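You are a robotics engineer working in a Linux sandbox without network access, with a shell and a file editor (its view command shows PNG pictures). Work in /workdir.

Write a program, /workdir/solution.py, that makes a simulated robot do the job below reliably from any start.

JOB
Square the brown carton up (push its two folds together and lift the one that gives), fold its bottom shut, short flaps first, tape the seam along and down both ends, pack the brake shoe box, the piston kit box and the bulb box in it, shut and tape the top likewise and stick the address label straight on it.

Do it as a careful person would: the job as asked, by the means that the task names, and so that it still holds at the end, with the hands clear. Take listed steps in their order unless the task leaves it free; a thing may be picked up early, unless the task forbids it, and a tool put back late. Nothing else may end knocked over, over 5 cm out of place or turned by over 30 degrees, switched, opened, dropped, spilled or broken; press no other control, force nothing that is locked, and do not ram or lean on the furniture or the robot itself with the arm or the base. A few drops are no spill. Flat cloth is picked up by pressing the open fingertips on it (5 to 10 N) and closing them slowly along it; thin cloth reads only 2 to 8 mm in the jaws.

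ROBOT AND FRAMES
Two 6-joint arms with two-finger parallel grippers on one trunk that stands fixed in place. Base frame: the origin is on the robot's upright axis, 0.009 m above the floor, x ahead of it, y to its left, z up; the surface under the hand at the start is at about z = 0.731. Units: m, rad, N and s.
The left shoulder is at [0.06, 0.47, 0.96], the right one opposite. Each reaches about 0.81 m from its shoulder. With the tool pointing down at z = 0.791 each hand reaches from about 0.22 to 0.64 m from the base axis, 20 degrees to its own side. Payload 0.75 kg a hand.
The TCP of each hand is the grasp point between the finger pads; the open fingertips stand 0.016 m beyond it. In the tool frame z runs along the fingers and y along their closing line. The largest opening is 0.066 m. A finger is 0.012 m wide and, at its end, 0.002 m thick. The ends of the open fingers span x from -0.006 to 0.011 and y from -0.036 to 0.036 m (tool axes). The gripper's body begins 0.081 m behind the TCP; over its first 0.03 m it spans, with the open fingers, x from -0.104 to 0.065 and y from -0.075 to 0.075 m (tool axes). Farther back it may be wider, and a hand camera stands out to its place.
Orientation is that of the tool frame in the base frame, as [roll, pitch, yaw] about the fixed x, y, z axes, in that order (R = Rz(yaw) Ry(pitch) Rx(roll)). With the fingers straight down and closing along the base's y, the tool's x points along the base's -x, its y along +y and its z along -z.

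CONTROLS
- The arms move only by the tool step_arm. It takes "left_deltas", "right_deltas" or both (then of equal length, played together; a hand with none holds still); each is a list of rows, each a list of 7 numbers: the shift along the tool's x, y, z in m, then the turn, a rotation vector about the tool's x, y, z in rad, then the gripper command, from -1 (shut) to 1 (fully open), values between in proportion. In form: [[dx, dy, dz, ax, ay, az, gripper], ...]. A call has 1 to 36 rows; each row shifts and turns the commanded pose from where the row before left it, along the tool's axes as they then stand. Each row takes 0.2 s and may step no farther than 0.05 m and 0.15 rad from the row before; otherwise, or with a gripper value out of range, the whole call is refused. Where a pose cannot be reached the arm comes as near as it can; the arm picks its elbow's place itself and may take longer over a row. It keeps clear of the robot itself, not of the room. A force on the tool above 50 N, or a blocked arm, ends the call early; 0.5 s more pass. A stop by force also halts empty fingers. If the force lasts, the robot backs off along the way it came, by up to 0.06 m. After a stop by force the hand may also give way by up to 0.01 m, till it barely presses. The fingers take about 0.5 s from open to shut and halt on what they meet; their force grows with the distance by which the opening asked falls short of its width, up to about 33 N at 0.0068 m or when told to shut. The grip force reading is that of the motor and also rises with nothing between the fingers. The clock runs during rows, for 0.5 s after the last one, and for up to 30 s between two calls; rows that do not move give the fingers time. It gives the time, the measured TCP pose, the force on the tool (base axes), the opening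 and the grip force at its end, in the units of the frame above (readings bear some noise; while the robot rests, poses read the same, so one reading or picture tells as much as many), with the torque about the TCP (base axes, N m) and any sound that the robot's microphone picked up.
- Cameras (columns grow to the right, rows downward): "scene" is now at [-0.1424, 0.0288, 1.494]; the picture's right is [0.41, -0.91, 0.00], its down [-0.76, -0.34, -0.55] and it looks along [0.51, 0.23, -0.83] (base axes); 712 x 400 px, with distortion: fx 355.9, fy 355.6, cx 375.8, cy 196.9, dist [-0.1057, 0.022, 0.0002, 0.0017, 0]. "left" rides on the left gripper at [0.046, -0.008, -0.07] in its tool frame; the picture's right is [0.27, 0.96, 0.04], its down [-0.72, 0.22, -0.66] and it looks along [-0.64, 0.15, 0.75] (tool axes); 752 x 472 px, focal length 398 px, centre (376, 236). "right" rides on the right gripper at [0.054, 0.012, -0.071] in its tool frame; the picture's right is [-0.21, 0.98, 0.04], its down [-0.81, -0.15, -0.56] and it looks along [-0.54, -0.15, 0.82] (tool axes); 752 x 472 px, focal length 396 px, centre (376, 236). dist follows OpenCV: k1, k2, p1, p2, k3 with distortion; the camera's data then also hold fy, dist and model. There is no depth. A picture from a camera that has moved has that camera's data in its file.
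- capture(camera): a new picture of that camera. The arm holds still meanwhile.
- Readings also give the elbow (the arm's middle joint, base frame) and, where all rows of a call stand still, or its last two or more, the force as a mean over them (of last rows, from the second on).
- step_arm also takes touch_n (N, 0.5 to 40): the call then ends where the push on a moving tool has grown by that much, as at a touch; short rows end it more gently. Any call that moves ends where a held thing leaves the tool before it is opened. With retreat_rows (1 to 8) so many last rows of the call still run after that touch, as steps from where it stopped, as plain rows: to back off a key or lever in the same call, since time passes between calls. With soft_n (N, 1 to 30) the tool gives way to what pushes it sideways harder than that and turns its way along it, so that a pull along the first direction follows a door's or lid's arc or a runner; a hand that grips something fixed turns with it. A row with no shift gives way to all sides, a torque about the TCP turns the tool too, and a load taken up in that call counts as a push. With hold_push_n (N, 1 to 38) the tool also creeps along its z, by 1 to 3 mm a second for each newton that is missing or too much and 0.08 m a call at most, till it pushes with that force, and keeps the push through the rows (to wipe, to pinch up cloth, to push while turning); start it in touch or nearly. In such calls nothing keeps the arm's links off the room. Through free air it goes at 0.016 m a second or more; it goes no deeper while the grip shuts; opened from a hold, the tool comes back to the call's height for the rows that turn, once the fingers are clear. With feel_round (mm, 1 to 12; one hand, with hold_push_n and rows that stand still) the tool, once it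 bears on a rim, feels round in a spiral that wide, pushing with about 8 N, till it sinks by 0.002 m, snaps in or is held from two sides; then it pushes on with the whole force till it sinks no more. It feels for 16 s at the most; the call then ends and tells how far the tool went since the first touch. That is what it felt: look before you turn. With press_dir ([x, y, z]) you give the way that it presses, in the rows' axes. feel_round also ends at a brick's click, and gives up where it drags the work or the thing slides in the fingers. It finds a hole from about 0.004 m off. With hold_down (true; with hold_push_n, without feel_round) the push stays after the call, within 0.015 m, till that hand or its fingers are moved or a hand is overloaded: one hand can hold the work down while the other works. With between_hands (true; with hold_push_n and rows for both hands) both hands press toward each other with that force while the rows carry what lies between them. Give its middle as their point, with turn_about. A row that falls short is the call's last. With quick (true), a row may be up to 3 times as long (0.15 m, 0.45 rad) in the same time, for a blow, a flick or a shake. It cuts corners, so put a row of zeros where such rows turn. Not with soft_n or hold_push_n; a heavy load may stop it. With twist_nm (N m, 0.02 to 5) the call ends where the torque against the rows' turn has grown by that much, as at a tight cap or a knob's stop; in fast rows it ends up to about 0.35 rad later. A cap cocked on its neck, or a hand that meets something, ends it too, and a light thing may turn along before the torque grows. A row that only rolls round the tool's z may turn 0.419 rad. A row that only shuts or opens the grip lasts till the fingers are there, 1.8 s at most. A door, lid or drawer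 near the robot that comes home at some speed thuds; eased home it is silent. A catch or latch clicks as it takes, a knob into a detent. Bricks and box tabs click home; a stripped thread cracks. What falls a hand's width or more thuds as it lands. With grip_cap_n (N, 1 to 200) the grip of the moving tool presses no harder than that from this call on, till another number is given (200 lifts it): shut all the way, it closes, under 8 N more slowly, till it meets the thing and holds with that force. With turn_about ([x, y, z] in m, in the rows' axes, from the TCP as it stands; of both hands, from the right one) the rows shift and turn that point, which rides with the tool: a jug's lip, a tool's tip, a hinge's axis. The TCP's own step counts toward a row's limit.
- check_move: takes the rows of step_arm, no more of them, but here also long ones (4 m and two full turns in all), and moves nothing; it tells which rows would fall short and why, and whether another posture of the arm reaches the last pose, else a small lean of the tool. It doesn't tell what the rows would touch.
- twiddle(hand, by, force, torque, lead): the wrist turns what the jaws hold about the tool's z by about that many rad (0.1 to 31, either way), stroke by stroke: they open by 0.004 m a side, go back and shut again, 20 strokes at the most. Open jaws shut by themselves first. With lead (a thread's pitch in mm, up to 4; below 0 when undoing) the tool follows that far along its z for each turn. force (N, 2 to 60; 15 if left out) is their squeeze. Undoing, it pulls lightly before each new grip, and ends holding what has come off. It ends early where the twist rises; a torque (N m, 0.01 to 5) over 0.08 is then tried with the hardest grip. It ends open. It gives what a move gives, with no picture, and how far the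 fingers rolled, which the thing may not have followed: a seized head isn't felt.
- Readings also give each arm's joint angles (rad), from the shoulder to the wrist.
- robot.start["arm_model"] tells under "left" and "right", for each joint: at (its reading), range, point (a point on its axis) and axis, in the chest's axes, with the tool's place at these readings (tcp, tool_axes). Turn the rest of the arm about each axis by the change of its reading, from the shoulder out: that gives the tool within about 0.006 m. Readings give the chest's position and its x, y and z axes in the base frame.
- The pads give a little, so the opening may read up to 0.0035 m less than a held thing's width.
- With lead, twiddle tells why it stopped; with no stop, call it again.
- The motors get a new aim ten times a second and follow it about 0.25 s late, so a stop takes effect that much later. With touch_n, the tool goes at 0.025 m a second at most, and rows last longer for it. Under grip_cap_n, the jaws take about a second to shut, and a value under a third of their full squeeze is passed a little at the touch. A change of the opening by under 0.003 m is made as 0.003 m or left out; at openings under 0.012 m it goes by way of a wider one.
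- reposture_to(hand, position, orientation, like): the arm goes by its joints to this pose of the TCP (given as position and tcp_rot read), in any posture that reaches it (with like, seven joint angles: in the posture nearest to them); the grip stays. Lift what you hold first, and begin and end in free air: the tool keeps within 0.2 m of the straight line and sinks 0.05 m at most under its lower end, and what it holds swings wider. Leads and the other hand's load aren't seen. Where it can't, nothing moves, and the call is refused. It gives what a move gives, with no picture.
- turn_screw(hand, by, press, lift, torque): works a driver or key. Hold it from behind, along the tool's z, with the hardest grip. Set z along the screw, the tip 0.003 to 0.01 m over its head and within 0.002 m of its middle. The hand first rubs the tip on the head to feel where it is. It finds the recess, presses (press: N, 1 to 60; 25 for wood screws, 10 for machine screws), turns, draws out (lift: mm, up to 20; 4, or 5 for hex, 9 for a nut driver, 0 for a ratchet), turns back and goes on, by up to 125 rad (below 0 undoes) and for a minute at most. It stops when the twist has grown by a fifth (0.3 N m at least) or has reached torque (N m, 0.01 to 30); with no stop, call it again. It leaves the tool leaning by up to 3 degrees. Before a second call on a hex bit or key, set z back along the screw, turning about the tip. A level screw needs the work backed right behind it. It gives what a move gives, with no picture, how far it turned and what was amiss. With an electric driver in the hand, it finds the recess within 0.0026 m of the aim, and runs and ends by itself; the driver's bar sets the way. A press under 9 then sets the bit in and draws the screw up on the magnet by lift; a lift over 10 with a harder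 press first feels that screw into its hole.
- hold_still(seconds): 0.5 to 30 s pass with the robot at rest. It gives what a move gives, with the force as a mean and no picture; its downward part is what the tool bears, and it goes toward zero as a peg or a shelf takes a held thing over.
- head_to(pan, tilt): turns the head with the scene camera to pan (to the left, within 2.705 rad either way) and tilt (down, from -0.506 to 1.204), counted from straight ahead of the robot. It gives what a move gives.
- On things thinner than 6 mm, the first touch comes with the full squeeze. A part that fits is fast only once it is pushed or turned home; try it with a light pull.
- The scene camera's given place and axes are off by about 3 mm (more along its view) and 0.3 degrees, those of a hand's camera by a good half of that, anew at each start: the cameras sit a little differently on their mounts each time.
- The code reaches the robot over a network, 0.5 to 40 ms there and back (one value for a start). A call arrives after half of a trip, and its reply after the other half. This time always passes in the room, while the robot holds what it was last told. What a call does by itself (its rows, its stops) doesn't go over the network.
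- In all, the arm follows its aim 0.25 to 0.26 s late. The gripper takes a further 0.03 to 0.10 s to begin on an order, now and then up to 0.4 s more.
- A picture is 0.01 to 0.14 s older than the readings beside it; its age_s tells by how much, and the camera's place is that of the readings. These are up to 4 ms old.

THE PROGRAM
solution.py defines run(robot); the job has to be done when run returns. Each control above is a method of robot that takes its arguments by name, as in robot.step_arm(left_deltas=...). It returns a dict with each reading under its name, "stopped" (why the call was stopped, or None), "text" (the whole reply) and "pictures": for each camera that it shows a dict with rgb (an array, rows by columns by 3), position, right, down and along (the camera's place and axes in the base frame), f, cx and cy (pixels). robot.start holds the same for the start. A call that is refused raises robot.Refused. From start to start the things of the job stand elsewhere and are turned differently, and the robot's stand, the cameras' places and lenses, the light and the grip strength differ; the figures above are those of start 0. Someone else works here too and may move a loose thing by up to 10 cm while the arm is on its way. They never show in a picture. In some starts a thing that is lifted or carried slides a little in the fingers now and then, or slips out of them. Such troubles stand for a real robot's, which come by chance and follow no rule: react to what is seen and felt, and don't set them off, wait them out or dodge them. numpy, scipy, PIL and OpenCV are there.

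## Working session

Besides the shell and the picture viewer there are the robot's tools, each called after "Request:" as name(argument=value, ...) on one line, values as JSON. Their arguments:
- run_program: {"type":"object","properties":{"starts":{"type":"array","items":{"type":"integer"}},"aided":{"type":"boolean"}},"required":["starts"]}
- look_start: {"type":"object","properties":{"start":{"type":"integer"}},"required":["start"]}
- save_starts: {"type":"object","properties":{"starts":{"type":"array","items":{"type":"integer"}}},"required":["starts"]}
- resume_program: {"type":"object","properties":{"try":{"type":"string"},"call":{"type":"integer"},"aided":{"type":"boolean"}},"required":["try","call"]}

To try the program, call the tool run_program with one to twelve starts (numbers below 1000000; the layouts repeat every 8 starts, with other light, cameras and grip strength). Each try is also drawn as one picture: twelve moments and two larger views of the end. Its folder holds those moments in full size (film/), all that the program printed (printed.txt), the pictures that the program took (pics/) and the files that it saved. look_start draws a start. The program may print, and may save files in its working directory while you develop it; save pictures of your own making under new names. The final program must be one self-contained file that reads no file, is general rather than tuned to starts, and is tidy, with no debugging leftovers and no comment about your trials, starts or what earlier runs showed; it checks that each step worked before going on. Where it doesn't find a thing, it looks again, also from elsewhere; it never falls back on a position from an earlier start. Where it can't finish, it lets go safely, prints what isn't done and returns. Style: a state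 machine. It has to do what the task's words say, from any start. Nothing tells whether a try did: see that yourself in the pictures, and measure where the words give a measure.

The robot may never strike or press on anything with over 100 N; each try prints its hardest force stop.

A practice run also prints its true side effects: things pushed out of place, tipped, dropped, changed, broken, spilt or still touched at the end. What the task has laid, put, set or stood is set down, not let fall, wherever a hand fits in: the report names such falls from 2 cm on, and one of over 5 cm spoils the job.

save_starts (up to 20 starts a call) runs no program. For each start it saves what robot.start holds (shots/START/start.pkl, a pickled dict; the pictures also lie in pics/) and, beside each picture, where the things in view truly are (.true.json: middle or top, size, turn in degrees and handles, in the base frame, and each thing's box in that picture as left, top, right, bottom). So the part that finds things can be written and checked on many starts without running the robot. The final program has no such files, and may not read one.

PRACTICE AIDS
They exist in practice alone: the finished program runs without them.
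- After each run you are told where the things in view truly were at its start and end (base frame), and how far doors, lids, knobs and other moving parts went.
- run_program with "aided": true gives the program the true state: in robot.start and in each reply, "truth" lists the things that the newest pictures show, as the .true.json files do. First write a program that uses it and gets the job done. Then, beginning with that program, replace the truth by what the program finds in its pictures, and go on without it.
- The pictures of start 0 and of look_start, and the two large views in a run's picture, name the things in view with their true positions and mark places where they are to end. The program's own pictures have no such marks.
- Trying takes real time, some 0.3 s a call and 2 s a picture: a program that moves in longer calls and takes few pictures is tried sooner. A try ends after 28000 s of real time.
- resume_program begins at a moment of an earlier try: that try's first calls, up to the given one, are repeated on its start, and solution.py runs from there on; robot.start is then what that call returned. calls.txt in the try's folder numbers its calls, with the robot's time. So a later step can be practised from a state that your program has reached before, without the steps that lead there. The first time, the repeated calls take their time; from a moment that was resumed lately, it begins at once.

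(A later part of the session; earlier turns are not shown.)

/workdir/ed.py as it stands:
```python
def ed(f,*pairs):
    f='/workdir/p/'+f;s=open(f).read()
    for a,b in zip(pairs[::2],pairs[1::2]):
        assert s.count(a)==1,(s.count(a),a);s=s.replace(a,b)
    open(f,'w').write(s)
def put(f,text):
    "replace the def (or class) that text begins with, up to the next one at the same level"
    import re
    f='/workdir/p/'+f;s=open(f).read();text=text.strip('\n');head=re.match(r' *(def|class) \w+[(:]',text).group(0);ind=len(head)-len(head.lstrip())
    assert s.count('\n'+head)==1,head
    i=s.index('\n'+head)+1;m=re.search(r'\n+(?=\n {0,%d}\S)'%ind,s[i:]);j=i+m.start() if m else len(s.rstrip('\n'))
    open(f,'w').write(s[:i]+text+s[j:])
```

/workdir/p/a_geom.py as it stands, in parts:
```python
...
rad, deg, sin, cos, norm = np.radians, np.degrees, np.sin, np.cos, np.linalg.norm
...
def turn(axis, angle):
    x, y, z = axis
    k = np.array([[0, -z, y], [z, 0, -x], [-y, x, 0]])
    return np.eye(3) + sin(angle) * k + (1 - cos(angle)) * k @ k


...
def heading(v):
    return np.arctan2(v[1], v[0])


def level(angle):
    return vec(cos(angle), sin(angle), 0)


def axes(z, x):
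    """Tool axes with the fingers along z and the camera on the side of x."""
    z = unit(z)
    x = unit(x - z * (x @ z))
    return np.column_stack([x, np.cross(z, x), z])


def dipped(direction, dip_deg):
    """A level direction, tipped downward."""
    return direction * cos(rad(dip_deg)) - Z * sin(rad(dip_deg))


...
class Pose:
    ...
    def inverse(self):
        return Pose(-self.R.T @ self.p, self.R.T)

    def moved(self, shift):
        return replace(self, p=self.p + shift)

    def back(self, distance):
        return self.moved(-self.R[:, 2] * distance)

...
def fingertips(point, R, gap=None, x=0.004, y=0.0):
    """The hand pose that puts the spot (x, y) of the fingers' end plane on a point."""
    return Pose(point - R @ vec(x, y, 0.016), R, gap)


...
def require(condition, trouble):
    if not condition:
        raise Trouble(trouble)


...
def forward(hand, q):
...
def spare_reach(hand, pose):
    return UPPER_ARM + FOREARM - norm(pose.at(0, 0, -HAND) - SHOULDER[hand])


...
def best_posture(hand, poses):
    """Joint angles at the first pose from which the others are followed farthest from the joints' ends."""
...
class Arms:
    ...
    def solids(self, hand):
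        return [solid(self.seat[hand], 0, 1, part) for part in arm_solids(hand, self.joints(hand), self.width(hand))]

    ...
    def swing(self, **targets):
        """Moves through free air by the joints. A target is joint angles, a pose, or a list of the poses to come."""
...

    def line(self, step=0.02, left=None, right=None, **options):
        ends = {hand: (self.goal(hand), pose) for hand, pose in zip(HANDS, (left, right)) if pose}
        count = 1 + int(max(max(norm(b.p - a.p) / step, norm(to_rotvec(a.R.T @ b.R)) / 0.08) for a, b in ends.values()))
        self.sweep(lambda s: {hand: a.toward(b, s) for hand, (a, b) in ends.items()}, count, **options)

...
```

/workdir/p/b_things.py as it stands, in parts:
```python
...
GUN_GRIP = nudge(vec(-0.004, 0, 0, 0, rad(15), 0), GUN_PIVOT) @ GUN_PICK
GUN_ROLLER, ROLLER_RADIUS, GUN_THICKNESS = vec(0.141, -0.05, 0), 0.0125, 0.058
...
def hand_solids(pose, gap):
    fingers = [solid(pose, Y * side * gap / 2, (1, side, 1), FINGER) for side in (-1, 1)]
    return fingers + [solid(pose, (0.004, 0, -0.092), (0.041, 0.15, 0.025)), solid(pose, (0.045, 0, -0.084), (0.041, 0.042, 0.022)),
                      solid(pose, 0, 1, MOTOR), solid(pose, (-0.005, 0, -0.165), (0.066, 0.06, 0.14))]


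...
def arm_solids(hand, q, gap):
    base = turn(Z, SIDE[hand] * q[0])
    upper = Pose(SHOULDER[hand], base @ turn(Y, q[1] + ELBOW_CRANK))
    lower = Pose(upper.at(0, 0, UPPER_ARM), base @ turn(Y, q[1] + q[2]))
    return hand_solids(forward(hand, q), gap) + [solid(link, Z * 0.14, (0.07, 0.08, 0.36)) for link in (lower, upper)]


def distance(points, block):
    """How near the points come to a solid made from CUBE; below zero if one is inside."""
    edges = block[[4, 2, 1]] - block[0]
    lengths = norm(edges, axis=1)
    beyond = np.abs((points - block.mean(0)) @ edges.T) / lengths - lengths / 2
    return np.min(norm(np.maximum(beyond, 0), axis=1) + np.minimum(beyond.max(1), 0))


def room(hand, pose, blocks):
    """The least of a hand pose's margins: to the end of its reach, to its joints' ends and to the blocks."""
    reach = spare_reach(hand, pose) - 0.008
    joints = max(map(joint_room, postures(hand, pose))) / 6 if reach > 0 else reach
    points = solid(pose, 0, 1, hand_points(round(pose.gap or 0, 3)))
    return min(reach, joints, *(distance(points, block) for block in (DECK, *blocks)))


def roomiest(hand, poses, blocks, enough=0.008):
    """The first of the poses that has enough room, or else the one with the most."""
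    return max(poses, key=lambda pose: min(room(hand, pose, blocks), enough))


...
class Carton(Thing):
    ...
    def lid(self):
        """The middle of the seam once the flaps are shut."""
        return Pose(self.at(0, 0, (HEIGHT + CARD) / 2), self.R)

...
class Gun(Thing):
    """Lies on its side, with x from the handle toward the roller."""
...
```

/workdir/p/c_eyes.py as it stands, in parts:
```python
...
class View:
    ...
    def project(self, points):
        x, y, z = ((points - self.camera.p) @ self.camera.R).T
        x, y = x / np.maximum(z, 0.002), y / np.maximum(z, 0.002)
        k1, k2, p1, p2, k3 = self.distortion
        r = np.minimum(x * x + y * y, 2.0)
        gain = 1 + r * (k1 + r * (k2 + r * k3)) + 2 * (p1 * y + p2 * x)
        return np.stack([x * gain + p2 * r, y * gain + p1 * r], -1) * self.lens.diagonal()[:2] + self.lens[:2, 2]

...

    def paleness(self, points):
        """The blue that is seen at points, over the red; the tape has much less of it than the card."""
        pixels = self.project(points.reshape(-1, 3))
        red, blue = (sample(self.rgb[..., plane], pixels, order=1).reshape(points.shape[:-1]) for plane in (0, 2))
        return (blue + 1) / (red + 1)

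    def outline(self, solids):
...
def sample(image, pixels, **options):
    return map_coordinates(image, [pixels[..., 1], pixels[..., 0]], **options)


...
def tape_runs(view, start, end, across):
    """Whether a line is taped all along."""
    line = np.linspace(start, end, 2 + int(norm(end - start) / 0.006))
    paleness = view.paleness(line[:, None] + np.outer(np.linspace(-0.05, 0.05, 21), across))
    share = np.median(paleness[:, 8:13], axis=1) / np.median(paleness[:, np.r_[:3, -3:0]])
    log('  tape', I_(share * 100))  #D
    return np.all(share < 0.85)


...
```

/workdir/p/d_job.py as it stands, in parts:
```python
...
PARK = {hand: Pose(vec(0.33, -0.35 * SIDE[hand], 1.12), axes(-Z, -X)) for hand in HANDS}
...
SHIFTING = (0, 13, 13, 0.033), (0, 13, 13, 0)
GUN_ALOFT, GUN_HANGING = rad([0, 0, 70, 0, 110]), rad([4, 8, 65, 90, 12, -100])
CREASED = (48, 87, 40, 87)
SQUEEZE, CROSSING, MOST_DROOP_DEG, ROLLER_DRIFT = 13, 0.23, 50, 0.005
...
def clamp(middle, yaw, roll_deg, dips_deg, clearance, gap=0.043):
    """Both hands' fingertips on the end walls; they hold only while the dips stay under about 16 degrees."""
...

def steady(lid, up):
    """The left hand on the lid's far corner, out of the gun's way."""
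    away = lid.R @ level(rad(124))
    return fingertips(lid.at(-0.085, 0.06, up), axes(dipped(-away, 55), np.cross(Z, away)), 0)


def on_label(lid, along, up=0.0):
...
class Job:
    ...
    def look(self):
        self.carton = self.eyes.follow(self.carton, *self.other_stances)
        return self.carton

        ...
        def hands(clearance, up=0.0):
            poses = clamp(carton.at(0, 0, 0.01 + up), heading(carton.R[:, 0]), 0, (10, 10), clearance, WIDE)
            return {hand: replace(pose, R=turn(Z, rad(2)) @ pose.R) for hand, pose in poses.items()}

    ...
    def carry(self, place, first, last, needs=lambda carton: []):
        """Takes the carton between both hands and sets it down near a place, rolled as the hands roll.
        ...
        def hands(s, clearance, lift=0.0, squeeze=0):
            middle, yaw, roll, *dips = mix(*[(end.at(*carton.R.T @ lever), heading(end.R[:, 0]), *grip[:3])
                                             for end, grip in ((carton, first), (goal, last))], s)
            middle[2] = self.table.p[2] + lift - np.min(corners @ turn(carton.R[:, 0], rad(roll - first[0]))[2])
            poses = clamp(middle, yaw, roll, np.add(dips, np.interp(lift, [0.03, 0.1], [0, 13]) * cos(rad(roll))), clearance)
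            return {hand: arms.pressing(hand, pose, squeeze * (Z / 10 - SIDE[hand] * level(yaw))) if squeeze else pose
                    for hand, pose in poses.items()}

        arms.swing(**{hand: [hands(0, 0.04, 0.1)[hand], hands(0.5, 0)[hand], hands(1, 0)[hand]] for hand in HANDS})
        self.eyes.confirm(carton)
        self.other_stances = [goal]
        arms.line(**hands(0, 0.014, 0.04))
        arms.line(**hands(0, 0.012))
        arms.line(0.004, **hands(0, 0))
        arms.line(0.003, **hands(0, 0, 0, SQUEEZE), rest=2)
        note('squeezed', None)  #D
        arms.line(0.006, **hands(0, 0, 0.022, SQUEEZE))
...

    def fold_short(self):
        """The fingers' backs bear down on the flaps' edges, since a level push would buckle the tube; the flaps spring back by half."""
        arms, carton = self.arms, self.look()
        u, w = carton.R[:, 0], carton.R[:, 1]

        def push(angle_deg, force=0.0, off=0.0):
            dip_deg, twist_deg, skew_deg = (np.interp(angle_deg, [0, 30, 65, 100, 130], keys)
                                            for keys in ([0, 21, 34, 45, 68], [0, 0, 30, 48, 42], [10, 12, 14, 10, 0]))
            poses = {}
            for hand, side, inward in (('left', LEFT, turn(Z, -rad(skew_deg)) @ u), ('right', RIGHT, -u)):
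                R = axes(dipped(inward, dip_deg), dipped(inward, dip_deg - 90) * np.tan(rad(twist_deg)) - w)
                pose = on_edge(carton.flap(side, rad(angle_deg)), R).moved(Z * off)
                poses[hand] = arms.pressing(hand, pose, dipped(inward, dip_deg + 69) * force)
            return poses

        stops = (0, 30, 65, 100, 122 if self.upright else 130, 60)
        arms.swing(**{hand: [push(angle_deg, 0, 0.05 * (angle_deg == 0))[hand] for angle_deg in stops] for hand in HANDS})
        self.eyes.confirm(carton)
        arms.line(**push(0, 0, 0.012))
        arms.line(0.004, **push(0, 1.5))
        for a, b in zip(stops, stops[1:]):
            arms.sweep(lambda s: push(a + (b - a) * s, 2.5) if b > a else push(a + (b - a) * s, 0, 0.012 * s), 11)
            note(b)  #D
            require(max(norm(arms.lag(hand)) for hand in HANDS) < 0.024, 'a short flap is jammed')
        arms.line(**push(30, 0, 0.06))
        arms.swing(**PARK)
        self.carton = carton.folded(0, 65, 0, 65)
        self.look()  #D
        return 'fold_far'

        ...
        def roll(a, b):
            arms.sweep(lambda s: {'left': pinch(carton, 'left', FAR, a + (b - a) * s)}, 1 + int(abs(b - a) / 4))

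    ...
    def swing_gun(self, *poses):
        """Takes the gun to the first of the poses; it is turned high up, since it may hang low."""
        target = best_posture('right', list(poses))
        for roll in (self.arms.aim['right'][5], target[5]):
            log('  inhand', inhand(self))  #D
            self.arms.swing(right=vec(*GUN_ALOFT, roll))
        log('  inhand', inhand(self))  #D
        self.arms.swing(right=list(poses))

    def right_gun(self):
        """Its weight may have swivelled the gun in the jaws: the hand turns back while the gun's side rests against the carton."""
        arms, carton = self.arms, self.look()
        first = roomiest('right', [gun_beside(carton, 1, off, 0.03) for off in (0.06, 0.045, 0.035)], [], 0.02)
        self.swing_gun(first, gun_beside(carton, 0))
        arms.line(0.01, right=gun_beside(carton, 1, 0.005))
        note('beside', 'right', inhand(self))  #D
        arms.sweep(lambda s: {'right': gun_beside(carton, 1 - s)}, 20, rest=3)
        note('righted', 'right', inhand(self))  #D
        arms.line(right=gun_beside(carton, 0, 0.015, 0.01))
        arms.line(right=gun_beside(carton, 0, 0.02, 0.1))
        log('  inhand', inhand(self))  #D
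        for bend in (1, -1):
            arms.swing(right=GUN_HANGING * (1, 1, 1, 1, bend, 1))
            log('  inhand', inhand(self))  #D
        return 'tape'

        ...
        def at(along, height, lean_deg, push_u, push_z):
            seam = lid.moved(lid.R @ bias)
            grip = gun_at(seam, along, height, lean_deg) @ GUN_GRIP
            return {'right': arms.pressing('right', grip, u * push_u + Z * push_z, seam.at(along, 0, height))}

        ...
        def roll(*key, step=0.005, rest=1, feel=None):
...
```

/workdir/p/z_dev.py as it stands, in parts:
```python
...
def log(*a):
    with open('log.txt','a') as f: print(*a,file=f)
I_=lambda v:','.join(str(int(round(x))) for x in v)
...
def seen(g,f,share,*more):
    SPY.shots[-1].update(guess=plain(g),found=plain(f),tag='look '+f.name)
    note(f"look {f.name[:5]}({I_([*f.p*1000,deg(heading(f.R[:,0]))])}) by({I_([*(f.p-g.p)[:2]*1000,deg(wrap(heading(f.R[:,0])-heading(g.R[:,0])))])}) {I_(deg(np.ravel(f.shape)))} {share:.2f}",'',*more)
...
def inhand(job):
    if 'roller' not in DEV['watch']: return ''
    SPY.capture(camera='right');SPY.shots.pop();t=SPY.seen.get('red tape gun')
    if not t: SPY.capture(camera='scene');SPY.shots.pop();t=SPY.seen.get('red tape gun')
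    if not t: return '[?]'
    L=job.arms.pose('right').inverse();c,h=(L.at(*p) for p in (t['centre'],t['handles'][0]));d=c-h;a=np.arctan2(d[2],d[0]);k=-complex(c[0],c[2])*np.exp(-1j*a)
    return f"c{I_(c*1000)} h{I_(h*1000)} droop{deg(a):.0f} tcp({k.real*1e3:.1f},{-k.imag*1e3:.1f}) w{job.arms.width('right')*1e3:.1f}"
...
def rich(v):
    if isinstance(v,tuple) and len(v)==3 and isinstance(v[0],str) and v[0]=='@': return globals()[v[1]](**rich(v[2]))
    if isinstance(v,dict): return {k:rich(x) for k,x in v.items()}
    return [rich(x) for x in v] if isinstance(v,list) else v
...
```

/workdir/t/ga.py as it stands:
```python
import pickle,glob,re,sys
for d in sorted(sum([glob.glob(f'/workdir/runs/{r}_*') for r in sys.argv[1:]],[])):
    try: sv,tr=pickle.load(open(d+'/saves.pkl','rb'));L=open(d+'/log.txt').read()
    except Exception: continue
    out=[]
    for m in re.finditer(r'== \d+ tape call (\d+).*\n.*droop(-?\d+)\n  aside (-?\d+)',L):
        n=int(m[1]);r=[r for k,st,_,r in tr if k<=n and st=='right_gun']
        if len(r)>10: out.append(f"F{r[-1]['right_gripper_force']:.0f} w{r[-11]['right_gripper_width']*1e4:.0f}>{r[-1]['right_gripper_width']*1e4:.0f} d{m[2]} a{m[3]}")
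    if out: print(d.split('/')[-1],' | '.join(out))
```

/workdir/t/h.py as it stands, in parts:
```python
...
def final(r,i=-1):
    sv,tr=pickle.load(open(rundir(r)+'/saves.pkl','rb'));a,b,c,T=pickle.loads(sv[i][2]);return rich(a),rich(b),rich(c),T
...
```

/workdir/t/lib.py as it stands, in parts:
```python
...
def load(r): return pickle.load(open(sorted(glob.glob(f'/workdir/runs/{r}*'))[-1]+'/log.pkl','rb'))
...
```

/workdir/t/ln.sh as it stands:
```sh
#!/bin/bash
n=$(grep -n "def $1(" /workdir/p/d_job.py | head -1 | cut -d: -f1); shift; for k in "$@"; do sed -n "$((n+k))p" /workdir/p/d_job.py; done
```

```bash
cd /workdir && cat > /tmp/e.py <<'E'
from ed import *
ed('c_eyes.py','''    def paleness(self, points):
        """The blue that is seen at points, over the red; the tape has much less of it than the card."""
        pixels = self.project(points.reshape(-1, 3))
        red, blue = (sample(self.rgb[..., plane], pixels, order=1).reshape(points.shape[:-1]) for plane in (0, 2))
        return (blue + 1) / (red + 1)
''','''    def paleness(self, points, colour='b'):
        """The blue or green that is seen at points, over the red; the tape has less of both than the card."""
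        pixels = self.project(points.reshape(-1, 3))
        red, other = (sample(self.rgb[..., plane], pixels, order=1).reshape(points.shape[:-1]) for plane in (0, 'rgb'.index(colour)))
        return (other + 1) / (red + 1)
''',"np.linspace(-0.05, 0.05, 21), across))","np.linspace(-0.05, 0.05, 21), across), 'g')","np.all(share < 0.85)","np.all(share < 0.955)")
ed('d_job.py',"GUN_ALOFT, GUN_HANGING = rad([0, 0, 70, 0, 110]), rad([4, 8, 65, 90, 12, -100])\n",
"""GUN_ALOFT = rad([0, 0, 70, 0, 110])
WRIST_FLIP = rad([[4, 8, 65, 111, 107, -68], [4, 8, 65, 90, 12, -91], [4, 8, 65, 90, -12, -91], [10, -5, 96, 27, -17, -27]])
""",
"""        for bend in (1, -1):
            arms.swing(right=GUN_HANGING * (1, 1, 1, 1, bend, 1))
            log('  inhand', inhand(self))  #D
""","""        for posture in WRIST_FLIP:  # the gun hangs plumb all along this way, so it stays as it is in the jaws
            arms.swing(right=posture)
""",
"""        target = best_posture('right', list(poses))
        for roll in""","""        target = best_posture('right', list(poses))
        if self.arms.aim['right'][4] < 0:
            for posture in WRIST_FLIP[::-1]:
                self.arms.swing(right=posture)
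        for roll in""",
"lid.at(-0.085, 0.06, up)","lid.at(-0.062, 0.054, up)",
"""        arms.swing(**{hand: [hands(0, 0.04, 0.1)[hand], hands(0.5, 0)[hand]""",
"""        if min(room('right', hands(0, 0.04, 0.1)['right'], []), room('left', hands(0, 0.012)['left'], [])) < -0.006:
            self.turn_away()
            return self.carry(place, first, last, needs)
        arms.swing(**{hand: [hands(0, 0.04, 0.1)[hand], hands(0.5, 0)[hand]""",
"""    def fold_short(self):
""",'''    def turn_away(self):
        """Pushes the carton's left end away, since the hands cannot get at both ends while it points at the robot."""
        arms, carton = self.arms, self.carton
        u, yaw = carton.R[:, 0], heading(carton.R[:, 0])
        require(yaw > rad(-62), 'the hands cannot get at both ends of the carton')
        start = fingertips(carton.p - u * 0.09 - np.cross(Z, u) * 0.1 + Z * 0.015, axes(dipped(level(yaw + rad(30)), 55), -Z), 0)
        arms.swing(left=start.back(0.1))
        arms.line(0.01, left=start)
        arms.line(0.004, left=start.moved(np.cross(Z, u) * 0.06))
        arms.line(left=start.back(0.1))
        arms.swing(left=PARK['left'])
        require(heading(self.look().R[:, 0]) < yaw - rad(3), 'the carton has not turned')

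    def fold_short(self):
''')
ed('a_geom.py',"def line(self, step=0.02,","def line(self, step=0.015,")
E
python3 - < /tmp/e.py; cat > /tmp/a.py <<'E'
exec(open('/workdir/t/h.py').read())
for d in sorted(glob.glob('/workdir/runs/140_*')+glob.glob('/workdir/runs/132_*')):
    sv,tr=pickle.load(open(d+'/saves.pkl','rb'));o=[];seen=set()
    for i,s in enumerate(sv):
        j=rich(pickle.loads(s[2])[0]);c=j['carton']
        if (s[0],j['upright']) in seen: continue
        seen.add((s[0],j['upright']))
        if s[0]=='lift_gun': o.append('steady %.0f'%(1000*room('left',steady(c.lid(),.03),[])))
        f={'stand':(0,13,13,.033),'tip_over':(75,12,12,.015),'set_upright':(80,12,12,.036),'shift':(0,13,13,.033)}.get(s[0])
        if f:
            y=heading(c.R[:,0]);o.append(s[0][:3]+' %.0f,%.0f'%(1000*room('left',clamp(c.p+Z*f[3],y,f[0],f[1:3],.012)['left'],[]),1000*room('right',clamp(c.p+Z*(f[3]+.1),y,f[0],np.add(f[1:3],13*cos(rad(f[0]))),.04)['right'],[])))
    print(d[-6:],*o)
E
python3 /tmp/a.py
```

```text
tart51 sta 81,144 steady 20 tip 11,46 set 65,132 shi 75,106 steady 16
tart52 sta 71,107 steady 12 tip 24,30 set 55,126 shi 73,118 steady 3
tart56 sta 40,129 steady 18 tip 9,47 set 40,103 shi 33,116 steady -5
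tart57 sta 26,106 steady 17 tip 27,19 set 54,131 shi 93,129 steady 25
tart58 sta 70,147 steady 25 tip 11,37 set 62,130 shi 86,138 steady 6
tart59 sta 87,141 steady 23 tip 10,44 set 65,132 shi 75,105 steady 22
tart60 sta 78,110 steady 17 tip 25,31 set 51,127 shi 71,118 steady 6
tart61 sta 57,147 steady 27 tip 24,13 set 54,131 shi 92,131 steady 28
tart62 sta 28,135 steady 15 tip 12,48 set 49,131 shi 51,126 steady 1
tart63 sta 47,127 steady 21 tip 10,32 set 46,124 shi 79,80 steady 8
art102 sta 27,134 steady 21 tip 12,42 set 50,131 shi 49,127 steady 5
art103 sta 26,127 steady 20 tip 11,46 set 47,130 shi 74,90 steady 5
art104 sta 35,132 steady 29 tip 9,45 set 38,103 shi 31,117 steady -1
art105 sta 27,111 steady 22 tip 27,22 set 53,130 shi 91,128 steady 28
art106 sta 75,148 steady 40 shi 40,-29
art107 sta 86,140 steady 17 tip 9,50 set 68,131 shi 74,107 steady 18
art108 sta 80,112 steady 14 tip 24,31 set 51,126 shi 73,115 steady 10
art109 sta 56,146 steady 25 tip 23,17 set 58,130 shi 90,130 steady 26
art110 sta 19,129
art111 sta 26,127 steady 19 tip 13,47 set 49,124 shi 78,80 steady 5
```

```bash
cd /workdir && cat > /tmp/e.py <<'E'
from ed import *
put('d_job.py','''def steady(lid, up):
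    """The left hand near the lid's far corner, out of the gun's way; the farther in it presses, the less the carton can turn."""
    away = lid.R @ level(rad(124))
    poses = [fingertips(lid.at(along, 0.054, 0), axes(dipped(-away, 55), np.cross(Z, away)), 0) for along in (-0.062, -0.074, -0.087)]
    return roomiest('left', poses, [], 0.018).moved(Z * up)
''')
E
python3 - < /tmp/e.py; grep -n -B2 -A8 "^def steady" p/d_job.py; ./mk2 -r 140_start106 -i 16 -q -t 3 -stop pick_box
```

```text
94-
95-
96:def steady(lid, up):
97-    """The left hand near the lid's far corner, out of the gun's way; the farther in it presses, the less the carton can turn."""
98-    away = lid.R @ level(rad(124))
99-    poses = [fingertips(lid.at(along, 0.054, 0), axes(dipped(-away, 55), np.cross(Z, away)), 0) for along in (-0.062, -0.074, -0.087)]
100-    return roomiest('left', poses, [], 0.018).moved(Z * up)
101-
102-
103-def on_label(lid, along, up=0.0):
104-    return fingertips(lid.at(along, 0, up), axes(dipped(-lid.R[:, 0], 64), -Z), 0.04, x=0.009)
resume 140_start106 call 250 check_place
built 1949 lines
```

Request:
resume_program(try="140_start106", call=250, aided=true)

```text
start 106: the program ran to its end; ended at 869 s after 168 calls; force stops 0; side effects: none; picture: runs/143_start106/film.png
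truly, at the start (base frame, m): brown carton middle [0.442, -0.044, 0.735], turned -92.0 degrees; brake shoe box middle [0.481, 0.22, 0.755], turned -77.0 degrees; brown carton inside top [0.398, -0.042, 0.812], turned -92.0 degrees; piston kit box middle [0.571, 0.183, 0.756], turned -102.0 degrees; bulb box middle [0.65, 0.227, 0.753], turned -93.0 degrees; address label middle [0.742, 0.218, 0.809], turned -97.0 degrees; brown carton left bottom flap middle [0.359, -0.005, 0.742], turned to 0.0 degrees (shut 90.0, open 0.0); brown carton front bottom flap middle [0.353, -0.04, 0.735], turned to 0.0 degrees (shut 90.0, open 0.0); brown carton back bottom flap middle [0.347, -0.19, 0.744], turned to 0.0 degrees (shut 90.0, open 0.0); brown carton left wall middle [0.444, -0.009, 0.742], turned to 2.0 degrees (shut 90.0, open 0.0); brown carton back wall middle [0.436, -0.194, 0.744], turned to 178.0 degrees (shut 90.0, open 0.0); brown carton left top flap middle [0.528, -0.013, 0.742], turned to 0.0 degrees (shut 90.0, open 0.0); brown carton front top flap middle [0.531, -0.048, 0.735], turned to 0.0 degrees (shut 90.0, open 0.0); brown carton back top flap middle [0.524, -0.198, 0.744], turned to 0.0 degrees (shut 90.0, open 0.0)
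truly, at the end (base frame, m): brown carton middle [0.446, -0.02, 0.786], turned -89.0 degrees; brake shoe box middle [0.481, 0.22, 0.755], turned -77.0 degrees; brown carton inside top [0.369, -0.021, 0.741], turned -89.0 degrees; piston kit box middle [0.571, 0.183, 0.756], turned -102.0 degrees; bulb box middle [0.65, 0.227, 0.753], turned -93.0 degrees; address label middle [0.742, 0.218, 0.809], turned -97.0 degrees; brown carton right top flap middle [0.37, -0.132, 0.871], turned to 0.0 degrees (shut 90.0, open 0.0); brown carton left top flap middle [0.367, 0.092, 0.871], turned to -0.0 degrees (shut 90.0, open 0.0); brown carton right wall middle [0.37, -0.132, 0.786], turned to 90.7 degrees (shut 90.0, open 0.0); brown carton back top flap middle [0.292, -0.02, 0.874], turned to 0.5 degrees (shut 90.0, open 0.0); brown carton left wall middle [0.367, 0.092, 0.786], turned to 90.7 degrees (shut 90.0, open 0.0); brown carton front top flap middle [0.445, -0.02, 0.875], turned to 0.9 degrees (shut 90.0, open 0.0); red tape gun middle [0.536, -0.431, 0.762], turned -29.0 degrees
truly, parts that move: brown carton left bottom flap turns from 90 (shut) to 0 (open) degrees: 0 at the start, 0 to 127.6 on the way, 89.9 at the end; brown carton front bottom flap turns from 90 (shut) to 0 (open) degrees: 0 at the start, -0.7 to 90.3 on the way, 90.2 at the end; brown carton back bottom flap turns from 90 (shut) to 0 (open) degrees: 0 at the start, -1 to 90.3 on the way, 90.2 at the end; brown carton left wall turns from 90 (shut) to 0 (open) degrees: 2 at the start, 2 to 135 on the way, 90.7 at the end; brown carton back wall turns from 90 (shut) to 0 (open) degrees: 178 at the start, 45 to 178 on the way, 89.3 at the end; brown carton left top flap turns from 90 (shut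) to 0 (open) degrees: 0 at the start, 0 to 0 on the way, -0 at the end; brown carton front top flap turns from 90 (shut) to 0 (open) degrees: 0 at the start, -0.4 to 2.7 on the way, 0.9 at the end; brown carton back top flap turns from 90 (shut) to 0 (open) degrees: 0 at the start, -1.6 to 0.7 on the way, 0.5 at the end
```

```bash
cd /workdir && ./LG 143_start106 0 15 430 | sed 's/sq9. bb90 bf90 bl90//; /inhand *$/d; /take_gun/,/right_gun/d' | cut -c1-430
```

```text
== 0 check_place
  [0] look carto(404,-107,858,-43) by(0,0,0) 90,44,88,45,88,2 0.85 |  bro(351,-162,860)-43/90
== 1 shift
  [1] look carto(404,-107,858,-43) by(0,0,0) 90,44,87,45,88,2 0.85 |  bro(351,-162,860)-43/90
  [2] look carto(430,-94,858,-53) by(26,13,-11) 90,40,86,52,88,2 0.87 |  bro(368,-139,860)-53/90
  [3] look carto(430,-94,858,-53) by(0,0,0) 90,40,86,52,88,2 0.87 |  bro(368,-139,860)-53/90
  [4] look carto(430,-94,858,-53) by(0,0,0) 90,40,85,52,88,2 0.86 l(327,40,999) lag(1,1,2) w43 r(531,-230,1000) lag(0,1,1) w43 |  bro(368,-139,860)-53/90 confirm
   squeezed l(353,10,898) lag(2,-3,9) w43 r(507,-201,898) lag(-11,22,4) w43 |
  [4] lifted l(354,10,916) lag(2,-3,12) w43 r(507,-200,920) lag(-11,22,4) w43 |
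  [4] moved l(348,0,920) lag(1,-5,9) w43 r(470,-230,920) lag(-9,18,3) w43 |
  [5] look carto(412,-115,858,-62) by(-18,-21,-9) 90,43,85,59,88,2 0.85 |  bro(343,-150,860)-62/90
== 2 hold_flaps
  [6] look carto(412,-115,858,-62) by(0,0,0) 90,49,85,59,88,2 0.86 |  bro(343,-150,860)-62/90
  [6] shut l(418,-56,929) lag(-2,1,-11) w0 r(399,-157,927) lag(-3,-2,-14) w0 | 0,2,1 2,-1,3
  [7] look carto(415,-115,858,-62) by(4,0,1) 90,90,90,90,90,1 0.96 |  bro(347,-149,860)-62/90
  [7] open l(402,-65,935) lag(-4,-1,-11) w52 | -1,5,1
  [7] pressed l(397,-67,929) lag(-7,2,-28) w52 | -1,5,1
  [10] look carto(413,-117,858,-63) by(-3,-2,-2) 90,90,89,93,90,4 0.91 r(530,-448,1048) lag(0,0,2) w19 |  tf3 bro(343,-150,860)-64/90 droop58
  [10] beside r(435,-253,1053) lag(2,-1,1) w19 | 
  [10] righted r(433,-251,1069) lag(0,-1,2) w19 | 
== 5 tape
  [11] look carto(413,-117,858,-63) by(0,0,0) 90,90,89,94,90,4 0.91 r(584,-402,1305) lag(1,0,-1) w19 |  tf3 bro(343,-150,860)-64/90 droop2
  aside 0 0.48
  aside 2 0.43
  aside -2 0.42
  aside -2 0.4
  aside -1 0.42
  aside 0 0.41
  [17] hold l(432,-4,924) lag(-1,5,-32) w0 r(460,-165,1137) lag(1,0,-14) w19 |
  [17] try r(396,-24,1138) lag(-1,1,-18) w19 |
  note 343 ['the left forearm leant on something, up to 4 N']
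  [17] end l(433,-5,926) lag(-2,7,-41) w0 r(320,156,1005) lag(5,-5,0) w21 | 64
  roll 146,-41>-1,4,-2 126,-43>-1,4,-3 126,-40>-1,3,-4r 126,-26>-2,3,-5 126,-12>-2,3,-4r 126,-3>-2,3,-5r 130,32>-3,4,1 103,32>-2,5,3 101,12>0,3,1r 88,20>-1,2,2 86,12>0,4,0r 75,12>3,7,0 50,12>3,10,1r 0,12>4,9,0rr -60,12>5,13,1rr -95,12>3,15,1r -108,12>4,16,2r -108,14>-2,15,-1 -144,12>2,13,-3 -144,-5>3,16,-1 -126,-9>8,18,2 -126,-4>13,18,3! -126,-11>17,17,1!r -126,-25>17,17,0!r -126,-25>19,15,1!
== 6 lift_gun
== 7 put_gun
== 8 check_tape
  [18] look carto(414,-109,858,-64) by(1,8,-1) 90,90,88,94,90,2 0.94 |  bro(343,-142,860)-64/90 snap
  tape 82,83,83,83,82,82,82,82,82,82,82,82,83,82,82,82,82,82,81,82,81,81,81,81,81,81,81,81,81,81,81,81,81,82,82
  tape 79,80,80,80,79
  tape 84,85,85,85,85
== 9 tip_over
  [22] look carto(414,-109,858,-64) by(0,0,0) 90,90,88,94,90,2 0.94 |  br90 bro(343,-142,860)-64/90
  [23] look carto(414,-109,858,-64) by(0,0,0) 90,90,88,94,90,2 0.93 l(305,27,975) lag(0,0,-1) w43 r(455,-279,975) lag(-1,0,0) w43 |  br90 bro(343,-142,860)-64/90 confirm
   squeezed l(323,-9,875) lag(-1,-6,8) w43 r(437,-244,873) lag(-10,14,1) w43 |
  [23] lifted l(322,-11,897) lag(-1,-4,7) w43 r(439,-243,894) lag(-12,14,2) w43 |
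  [23] moved l(408,51,871) lag(-10,-11,6) w43 r(423,-209,871) lag(-7,12,2) w43 |
  [24] look carto(401,-80,811,-87) by(-12,29,-23) 90,97,88,94,90,2 0.92 | sq91 bf90 br90 bro(400,-80,889)-86/180
== 10 set_upright
  [25] look carto(401,-80,811,-87) by(0,0,0) 90,102,88,94,90,2 0.93 | sq91 bf90 br90 bro(400,-80,889)-86/180
  [26] look carto(401,-80,811,-87) by(0,0,0) 90,107,88,94,90,2 0.93 l(358,88,948) lag(-1,0,0) w43 r(379,-252,948) lag(-1,1,0) w43 |  br90 bro(400,-80,889)-86/180 confirm
   squeezed l(359,48,848) lag(-9,-10,6) w43 r(375,-213,847) lag(-8,10,2) w43 |
  [26] lifted l(361,48,867) lag(-11,-9,8) w43 r(376,-213,867) lag(-9,10,4) w43 |
  [26] moved l(406,109,841) lag(-9,-10,4) w43 r(405,-152,839) lag(-7,12,4) w43 |
  [27] look carto(371,-21,784,-89) by(-30,59,-2) 91,102,88,87,90,3 0.95 | sq91 bro(446,-20,786)-89/90
== 11 pick_box
```

```bash
cd /workdir && cat > t/lc.py <<'E'
exec(open('/workdir/t/h.py').read())
def dense(s):
    f=s[ConvexHull(s).simplices];return np.linspace(f,np.roll(f,1,1),4).reshape(-1,3)
for d in sorted(sum([glob.glob(f'/workdir/runs/{r}_*') for r in sys.argv[1:]],[])):
    sv,tr=pickle.load(open(d+'/saves.pkl','rb'));off=final(d.split('/')[-1])[1]['offset'];seen=set()
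    for s0,s in zip(sv,sv[1:]):
        j=rich(pickle.loads(s[2])[0]);c=j['carton']
        if s[0]!='lift_gun' or j['upright'] in seen: continue
        seen.add(j['upright']);lid=c.lid();P=[]
        for n,st,a,r in tr:
            if s0[1]<n<=s[1]+2:
                q=np.delete(r['right_joint angles'],2)+off['right'];g=forward('right',q)@GUN_GRIP.inverse()
                if lid.inverse().at(*g.at(*GUN_ROLLER))[0]<0.02: P.append(np.vstack([dense(x) for x in hand_solids(forward('right',q),.02)+Gun(g.p,g.R).solids()[:1]]+Gun(g.p,g.R).solids()[1:]))
        o=[]
        for al,y,hd,dip in((-.085,.06,124,55),(-.062,.054,124,55),(-.062,.054,115,55),(-.07,.058,120,55),(-.062,.054,124,48)):
            aw=lid.R@level(rad(hd));p=fingertips(lid.at(al,y,0),axes(dipped(-aw,dip),np.cross(Z,aw)),0)
            if spare_reach('left',p)<0: o.append('-');continue
            S=arm_solids('left',best_posture('left',[p]),0);D=[(min(distance(x,b) for x in P),k) for k,b in enumerate(S) if len(b)==8 and k>1]
            o.append('%d(%d) r%d'%(min(D)[0]*1000,min(D)[1],spare_reach('left',p.moved(Z*.03))*1000))
        print(d[-6:],j['upright']*1,I_([*c.p[:2]*1000,deg(heading(c.R[:,0]))]),' | '.join(o))
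E
python3 t/lc.py 140 143
```

```text
art102 0 393,-114,-56 11(2) r49 | 10(2) r28 | 12(2) r10 | 14(2) r27 | 19(2) r40
art102 1 423,-118,-59 13(3) r33 | 11(3) r13 | - | 17(3) r11 | 18(3) r21
art103 0 394,-114,-57 25(2) r48 | 22(2) r27 | 25(2) r9 | 28(2) r26 | 34(2) r39
art103 1 422,-120,-59 10(3) r32 | 10(2) r12 | - | 14(3) r10 | 16(3) r20
art104 0 388,-115,-55 10(2) r57 | 6(2) r37 | 7(2) r19 | 8(2) r36 | 15(2) r49
art104 1 423,-128,-59 8(3) r27 | 8(2) r7 | - | 12(2) r5 | 14(3) r15
art105 0 406,-106,-53 19(2) r50 | 17(2) r29 | 20(2) r12 | 20(2) r28 | 28(2) r42
art105 1 422,-99,-55 27(2) r56 | 32(2) r35 | 32(2) r17 | 30(2) r34 | 36(2) r45
art106 0 389,-117,-51 4(2) r69 | 4(2) r47 | 6(2) r30 | 5(2) r47 | 11(2) r61
art107 0 390,-116,-58 16(2) r45 | 16(2) r25 | 16(2) r7 | 16(2) r23 | 23(2) r36
art107 1 422,-109,-57 9(3) r46 | 9(3) r26 | 14(2) r7 | 13(3) r24 | 15(3) r34
art108 0 403,-112,-56 19(3) r41 | 18(2) r21 | 20(2) r3 | 21(2) r20 | 28(2) r33
art108 1 420,-121,-57 15(3) r39 | 10(3) r18 | 13(2) r0 | 14(2) r17 | 16(3) r27
art109 0 412,-107,-51 15(2) r53 | 10(2) r33 | 13(2) r15 | 17(2) r32 | 24(2) r46
art109 1 423,-108,-54 11(3) r55 | 9(2) r34 | 12(2) r15 | 15(2) r33 | 18(3) r44
art111 0 393,-112,-58 20(2) r46 | 14(2) r26 | 17(2) r8 | 22(2) r25 | 28(2) r37
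art111 1 422,-118,-59 15(3) r33 | 13(2) r13 | - | 20(3) r11 | 21(3) r21
art106 0 413,-117,-63 -11(6) r10 | - | - | - | -8(6) r0
```

```bash
cd /workdir && cat > /tmp/e.py <<'E'
from ed import *
put('d_job.py','''def steady(lid, up):
    """The left hand near the lid's far corner, out of the gun's way."""
    away = lid.R @ level(rad(126))
    return fingertips(lid.at(-0.065, 0.054, up), axes(dipped(-away, 48), np.cross(Z, away)), 0)
''')
E
python3 - < /tmp/e.py; sed -i 's/for al,y,hd,dip in(.*/for al,y,hd,dip in((-.085,.06,124,55),(-.065,.054,126,48)):/; s/o.append(.%d(%d) r%d.%(min(D)\[0\]\*1000,min(D)\[1\],/o.append("%d(%d) fore%d r%d"%(min(D)[0]*1000,min(D)[1],[x*1000 for x,k in D if k==6][0],/' t/lc.py; python3 t/lc.py 140 | cut -c4- | paste - -; ./mk2 -q -t 6
```

```text
102 0 393,-114,-56 11(2) fore52 r49 | 18(2) fore56 r47	102 1 423,-118,-59 13(3) fore36 r33 | 15(3) fore40 r29
103 0 394,-114,-57 25(2) fore66 r48 | 32(2) fore70 r46	103 1 422,-120,-59 10(3) fore36 r32 | 12(3) fore40 r28
104 0 388,-115,-55 10(2) fore58 r57 | 14(2) fore62 r56	104 1 423,-128,-59 8(3) fore37 r27 | 11(3) fore41 r22
105 0 406,-106,-53 19(2) fore69 r50 | 27(2) fore73 r49	105 1 422,-99,-55 27(2) fore72 r56 | 35(2) fore76 r52
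106 0 389,-117,-51 4(2) fore67 r69 | 10(2) fore72 r68	107 0 390,-116,-58 16(2) fore51 r45 | 22(2) fore55 r43
107 1 422,-109,-57 9(3) fore43 r46 | 12(3) fore47 r42	108 0 403,-112,-56 19(3) fore62 r41 | 27(2) fore66 r40
108 1 420,-121,-57 15(3) fore52 r39 | 13(3) fore56 r35	109 0 412,-107,-51 15(2) fore67 r53 | 22(2) fore71 r53
109 1 423,-108,-54 11(3) fore57 r55 | 14(3) fore60 r52	111 0 393,-112,-58 20(2) fore52 r46 | 29(2) fore56 r45
111 1 422,-118,-59 15(3) fore39 r33 | 18(3) fore43 r28	
built 1948 lines
```

Request:
run_program(starts=[104,106,110,101,51,52,112,113,114,115,116,119], aided=true)

```text
start 104: the program ran to its end; ended at 1839 s after 918 calls; force stops 0; side effects: none; picture: runs/144_start104/film.png
truly, at the start (base frame, m): brown carton middle [0.451, -0.077, 0.733], turned -102.0 degrees; brake shoe box middle [0.369, 0.165, 0.751], turned -101.0 degrees; brown carton inside top [0.407, -0.068, 0.81], turned -102.0 degrees; piston kit box middle [0.481, 0.194, 0.752], turned -119.0 degrees; bulb box middle [0.538, 0.12, 0.749], turned -104.0 degrees; address label middle [0.648, 0.126, 0.806], turned -102.0 degrees; brown carton back bottom flap middle [0.333, -0.205, 0.742], turned to 0.0 degrees (shut 90.0, open 0.0); brown carton front bottom flap middle [0.364, -0.059, 0.733], turned to 0.0 degrees (shut 90.0, open 0.0); brown carton back wall middle [0.42, -0.224, 0.742], turned to 178.0 degrees (shut 90.0, open 0.0); brown carton left bottom flap middle [0.375, -0.025, 0.74], turned to 0.0 degrees (shut 90.0, open 0.0); brown carton left wall middle [0.459, -0.043, 0.74], turned to 2.0 degrees (shut 90.0, open 0.0); brown carton back top flap middle [0.506, -0.243, 0.742], turned to 0.0 degrees (shut 90.0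, open 0.0); brown carton front top flap middle [0.538, -0.096, 0.733], turned to 0.0 degrees (shut 90.0, open 0.0); brown carton left top flap middle [0.542, -0.061, 0.74], turned to 0.0 degrees (shut 90.0, open 0.0); label feeder middle [0.674, 0.12, 0.769], turned -102.0 degrees; red tape gun middle [0.403, -0.457, 0.76], turned -69.0 degrees
truly, at the end (base frame, m): address label middle [0.419, -0.121, 0.836], turned -149.0 degrees; brown carton back top flap middle [0.389, -0.139, 0.834], turned to 90.3 degrees (shut 90.0, open 0.0); brown carton right top flap middle [0.459, -0.182, 0.83], turned to 90.0 degrees (shut 90.0, open 0.0); brown carton back wall middle [0.356, -0.159, 0.783], turned to 90.5 degrees (shut 90.0, open 0.0); red tape gun middle [0.399, -0.455, 0.76], turned -68.0 degrees; brown carton right wall middle [0.479, -0.214, 0.783], turned to 89.5 degrees (shut 90.0, open 0.0); brown carton front top flap middle [0.454, -0.098, 0.834], turned to 90.3 degrees (shut 90.0, open 0.0); brown carton left top flap middle [0.383, -0.055, 0.83], turned to 90.0 degrees (shut 90.0, open 0.0)
truly, parts that move: brown carton back bottom flap turns from 90 (shut) to 0 (open) degrees: 0 at the start, -0.2 to 90.3 on the way, 90 at the end; brown carton front bottom flap turns from 90 (shut) to 0 (open) degrees: 0 at the start, 0 to 90.3 on the way, 90 at the end; brown carton back wall turns from 90 (shut) to 0 (open) degrees: 178 at the start, 45 to 178 on the way, 90.5 at the end; brown carton left bottom flap turns from 90 (shut) to 0 (open) degrees: 0 at the start, -0.2 to 127.9 on the way, 89.8 at the end; brown carton left wall turns from 90 (shut) to 0 (open) degrees: 2 at the start, 2 to 135 on the way, 89.5 at the end; brown carton back top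 flap turns from 90 (shut) to 0 (open) degrees: 0 at the start, -1.7 to 90.3 on the way, 90.3 at the end; brown carton front top flap turns from 90 (shut) to 0 (open) degrees: 0 at the start, -1.4 to 90.3 on the way, 90.3 at the end; brown carton left top flap turns from 90 (shut) to 0 (open) degrees: 0 at the start, 0 to 121.8 on the way, 90 at the end
check_tape: the tape does not run along the whole seam and down both ends
check_tape: the tape does not run along the whole seam and down both ends
check_tape: the tape does not run along the whole seam and down both ends
pick_box: the brake shoe box has moved

start 106: the program ran to its end; ended at 1257 s after 617 calls; force stops 0; side effects: none; picture: runs/144_start106/film.png
truly, at the start (base frame, m): brown carton middle [0.442, -0.044, 0.735], turned -92.0 degrees; brake shoe box middle [0.481, 0.22, 0.755], turned -77.0 degrees; brown carton inside top [0.398, -0.042, 0.812], turned -92.0 degrees; piston kit box middle [0.571, 0.183, 0.756], turned -102.0 degrees; bulb box middle [0.65, 0.227, 0.753], turned -93.0 degrees; address label middle [0.742, 0.218, 0.809], turned -97.0 degrees; brown carton left bottom flap middle [0.359, -0.005, 0.742], turned to 0.0 degrees (shut 90.0, open 0.0); brown carton front bottom flap middle [0.353, -0.04, 0.735], turned to 0.0 degrees (shut 90.0, open 0.0); brown carton back bottom flap middle [0.347, -0.19, 0.744], turned to 0.0 degrees (shut 90.0, open 0.0); brown carton left wall middle [0.444, -0.009, 0.742], turned to 2.0 degrees (shut 90.0, open 0.0); brown carton back wall middle [0.436, -0.194, 0.744], turned to 178.0 degrees (shut 90.0, open 0.0); brown carton left top flap middle [0.528, -0.013, 0.742], turned to 0.0 degrees (shut 90.0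, open 0.0); brown carton front top flap middle [0.531, -0.048, 0.735], turned to 0.0 degrees (shut 90.0, open 0.0); brown carton back top flap middle [0.524, -0.198, 0.744], turned to 0.0 degrees (shut 90.0, open 0.0)
truly, at the end (base frame, m): address label middle [0.421, -0.108, 0.838], turned -144.0 degrees; brown carton back top flap middle [0.391, -0.131, 0.836], turned to 90.3 degrees (shut 90.0, open 0.0); brown carton right top flap middle [0.466, -0.168, 0.833], turned to 90.0 degrees (shut 90.0, open 0.0); brown carton back wall middle [0.36, -0.153, 0.786], turned to 89.9 degrees (shut 90.0, open 0.0); brown carton right wall middle [0.488, -0.199, 0.786], turned to 90.1 degrees (shut 90.0, open 0.0); brown carton front top flap middle [0.454, -0.086, 0.836], turned to 90.3 degrees (shut 90.0, open 0.0); brown carton left top flap middle [0.379, -0.049, 0.833], turned to 90.0 degrees (shut 90.0, open 0.0); red tape gun middle [0.533, -0.428, 0.762], turned -29.0 degrees
truly, parts that move: brown carton left bottom flap turns from 90 (shut) to 0 (open) degrees: 0 at the start, 0 to 128.6 on the way, 89.8 at the end; brown carton front bottom flap turns from 90 (shut) to 0 (open) degrees: 0 at the start, -0.6 to 90.3 on the way, 90 at the end; brown carton back bottom flap turns from 90 (shut) to 0 (open) degrees: 0 at the start, -0.7 to 90.3 on the way, 90 at the end; brown carton left wall turns from 90 (shut) to 0 (open) degrees: 2 at the start, 2 to 135 on the way, 90.1 at the end; brown carton back wall turns from 90 (shut) to 0 (open) degrees: 178 at the start, 45 to 178 on the way, 89.9 at the end; brown carton left top flap turns from 90 (shut) to 0 (open) degrees: 0 at the start, -0.4 to 121.6 on the way, 90 at the end; brown carton front top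 flap turns from 90 (shut) to 0 (open) degrees: 0 at the start, -0.5 to 90.3 on the way, 90.3 at the end; brown carton back top flap turns from 90 (shut) to 0 (open) degrees: 0 at the start, -1.5 to 90.3 on the way, 90.3 at the end
square: the carton has come up flat

start 110: the program ran to its end; ended at 1197 s after 581 calls; force stops 0; side effects: none; picture: runs/144_start110/film.png
truly, at the start (base frame, m): brown carton middle [0.451, -0.105, 0.737], turned -105.0 degrees; brake shoe box middle [0.476, 0.147, 0.758], turned 62.0 degrees; brown carton inside top [0.408, -0.094, 0.814], turned -105.0 degrees; piston kit box middle [0.391, 0.169, 0.759], turned 65.0 degrees; bulb box middle [0.555, 0.093, 0.756], turned -115.0 degrees; address label middle [0.657, 0.089, 0.81], turned -105.0 degrees; brown carton back bottom flap middle [0.327, -0.227, 0.746], turned to 0.0 degrees (shut 90.0, open 0.0); brown carton front bottom flap middle [0.365, -0.082, 0.737], turned to 0.0 degrees (shut 90.0, open 0.0); brown carton left bottom flap middle [0.378, -0.049, 0.744], turned to 0.0 degrees (shut 90.0, open 0.0); brown carton back wall middle [0.413, -0.25, 0.746], turned to 178.0 degrees (shut 90.0, open 0.0); brown carton left wall middle [0.46, -0.071, 0.744], turned to 2.0 degrees (shut 90.0, open 0.0); brown carton back top flap middle [0.499, -0.272, 0.746], turned to 0.0 degrees (shut 90.0, open 0.0); brown carton front top flap middle [0.537, -0.127, 0.737], turned to 0.0 degrees (shut 90.0, open 0.0); brown carton left top flap middle [0.542, -0.092, 0.744], turned to 0.0 degrees (shut 90.0, open 0.0)
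truly, at the end (base frame, m): brown carton middle [0.481, -0.079, 0.788], turned -59.0 degrees; address label middle [0.413, -0.118, 0.84], turned -149.0 degrees; brown carton right top flap middle [0.452, -0.182, 0.834], turned to 90.0 degrees (shut 90.0, open 0.0); brown carton back top flap middle [0.382, -0.138, 0.838], turned to 90.3 degrees (shut 90.0, open 0.0); brown carton back wall middle [0.349, -0.158, 0.788], turned to 90.5 degrees (shut 90.0, open 0.0); brown carton right wall middle [0.472, -0.215, 0.788], turned to 89.5 degrees (shut 90.0, open 0.0); brown carton front top flap middle [0.448, -0.098, 0.838], turned to 90.3 degrees (shut 90.0, open 0.0); red tape gun middle [0.41, -0.476, 0.764], turned -28.0 degrees; brown carton left top flap middle [0.378, -0.055, 0.834], turned to 90.0 degrees (shut 90.0, open 0.0)
truly, parts that move: brown carton back bottom flap turns from 90 (shut) to 0 (open) degrees: 0 at the start, -0.9 to 90.3 on the way, 90 at the end; brown carton front bottom flap turns from 90 (shut) to 0 (open) degrees: 0 at the start, 0 to 90.3 on the way, 90 at the end; brown carton left bottom flap turns from 90 (shut) to 0 (open) degrees: 0 at the start, 0 to 131 on the way, 89.8 at the end; brown carton back wall turns from 90 (shut) to 0 (open) degrees: 178 at the start, 45 to 178 on the way, 90.5 at the end; brown carton left wall turns from 90 (shut) to 0 (open) degrees: 2 at the start, 2 to 135 on the way, 89.5 at the end; brown carton back top flap turns from 90 (shut) to 0 (open) degrees: 0 at the start, -1.2 to 90.3 on the way, 90.3 at the end; brown carton front top flap turns from 90 (shut) to 0 (open) degrees: 0 at the start, -0.8 to 90.3 on the way, 90.3 at the end; brown carton left top flap turns from 90 (shut) to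 0 (open) degrees: 0 at the start, 0 to 121.5 on the way, 90 at the end

start 101: the program ran to its end; ended at 1299 s after 629 calls; force stops 1, the hardest at 50 N; side effects: none; picture: runs/144_start101/film.png
truly, at the start (base frame, m): brown carton middle [0.446, -0.056, 0.748], turned -101.0 degrees; brake shoe box middle [0.664, 0.099, 0.766], turned 97.0 degrees; brown carton inside top [0.402, -0.047, 0.825], turned -101.0 degrees; piston kit box middle [0.432, 0.139, 0.768], turned 97.0 degrees; bulb box middle [0.569, 0.195, 0.764], turned -89.0 degrees; address label middle [0.741, 0.217, 0.822], turned -128.0 degrees; brown carton back bottom flap middle [0.329, -0.185, 0.757], turned to 0.0 degrees (shut 90.0, open 0.0); brown carton back wall middle [0.416, -0.203, 0.757], turned to 178.0 degrees (shut 90.0, open 0.0); brown carton front bottom flap middle [0.359, -0.038, 0.748], turned to 0.0 degrees (shut 90.0, open 0.0); brown carton left bottom flap middle [0.369, -0.005, 0.755], turned to 0.0 degrees (shut 90.0, open 0.0); brown carton left wall middle [0.453, -0.022, 0.755], turned to 2.0 degrees (shut 90.0, open 0.0); brown carton back top flap middle [0.503, -0.22, 0.757], turned to 0.0 degrees (shut 90.0, open 0.0); brown carton front top flap middle [0.533, -0.074, 0.748], turned to 0.0 degrees (shut 90.0, open 0.0); brown carton left top flap middle [0.536, -0.038, 0.755], turned to 0.0 degrees (shut 90.0, open 0.0); red tape gun middle [0.481, -0.432, 0.776], turned 28.0 degrees
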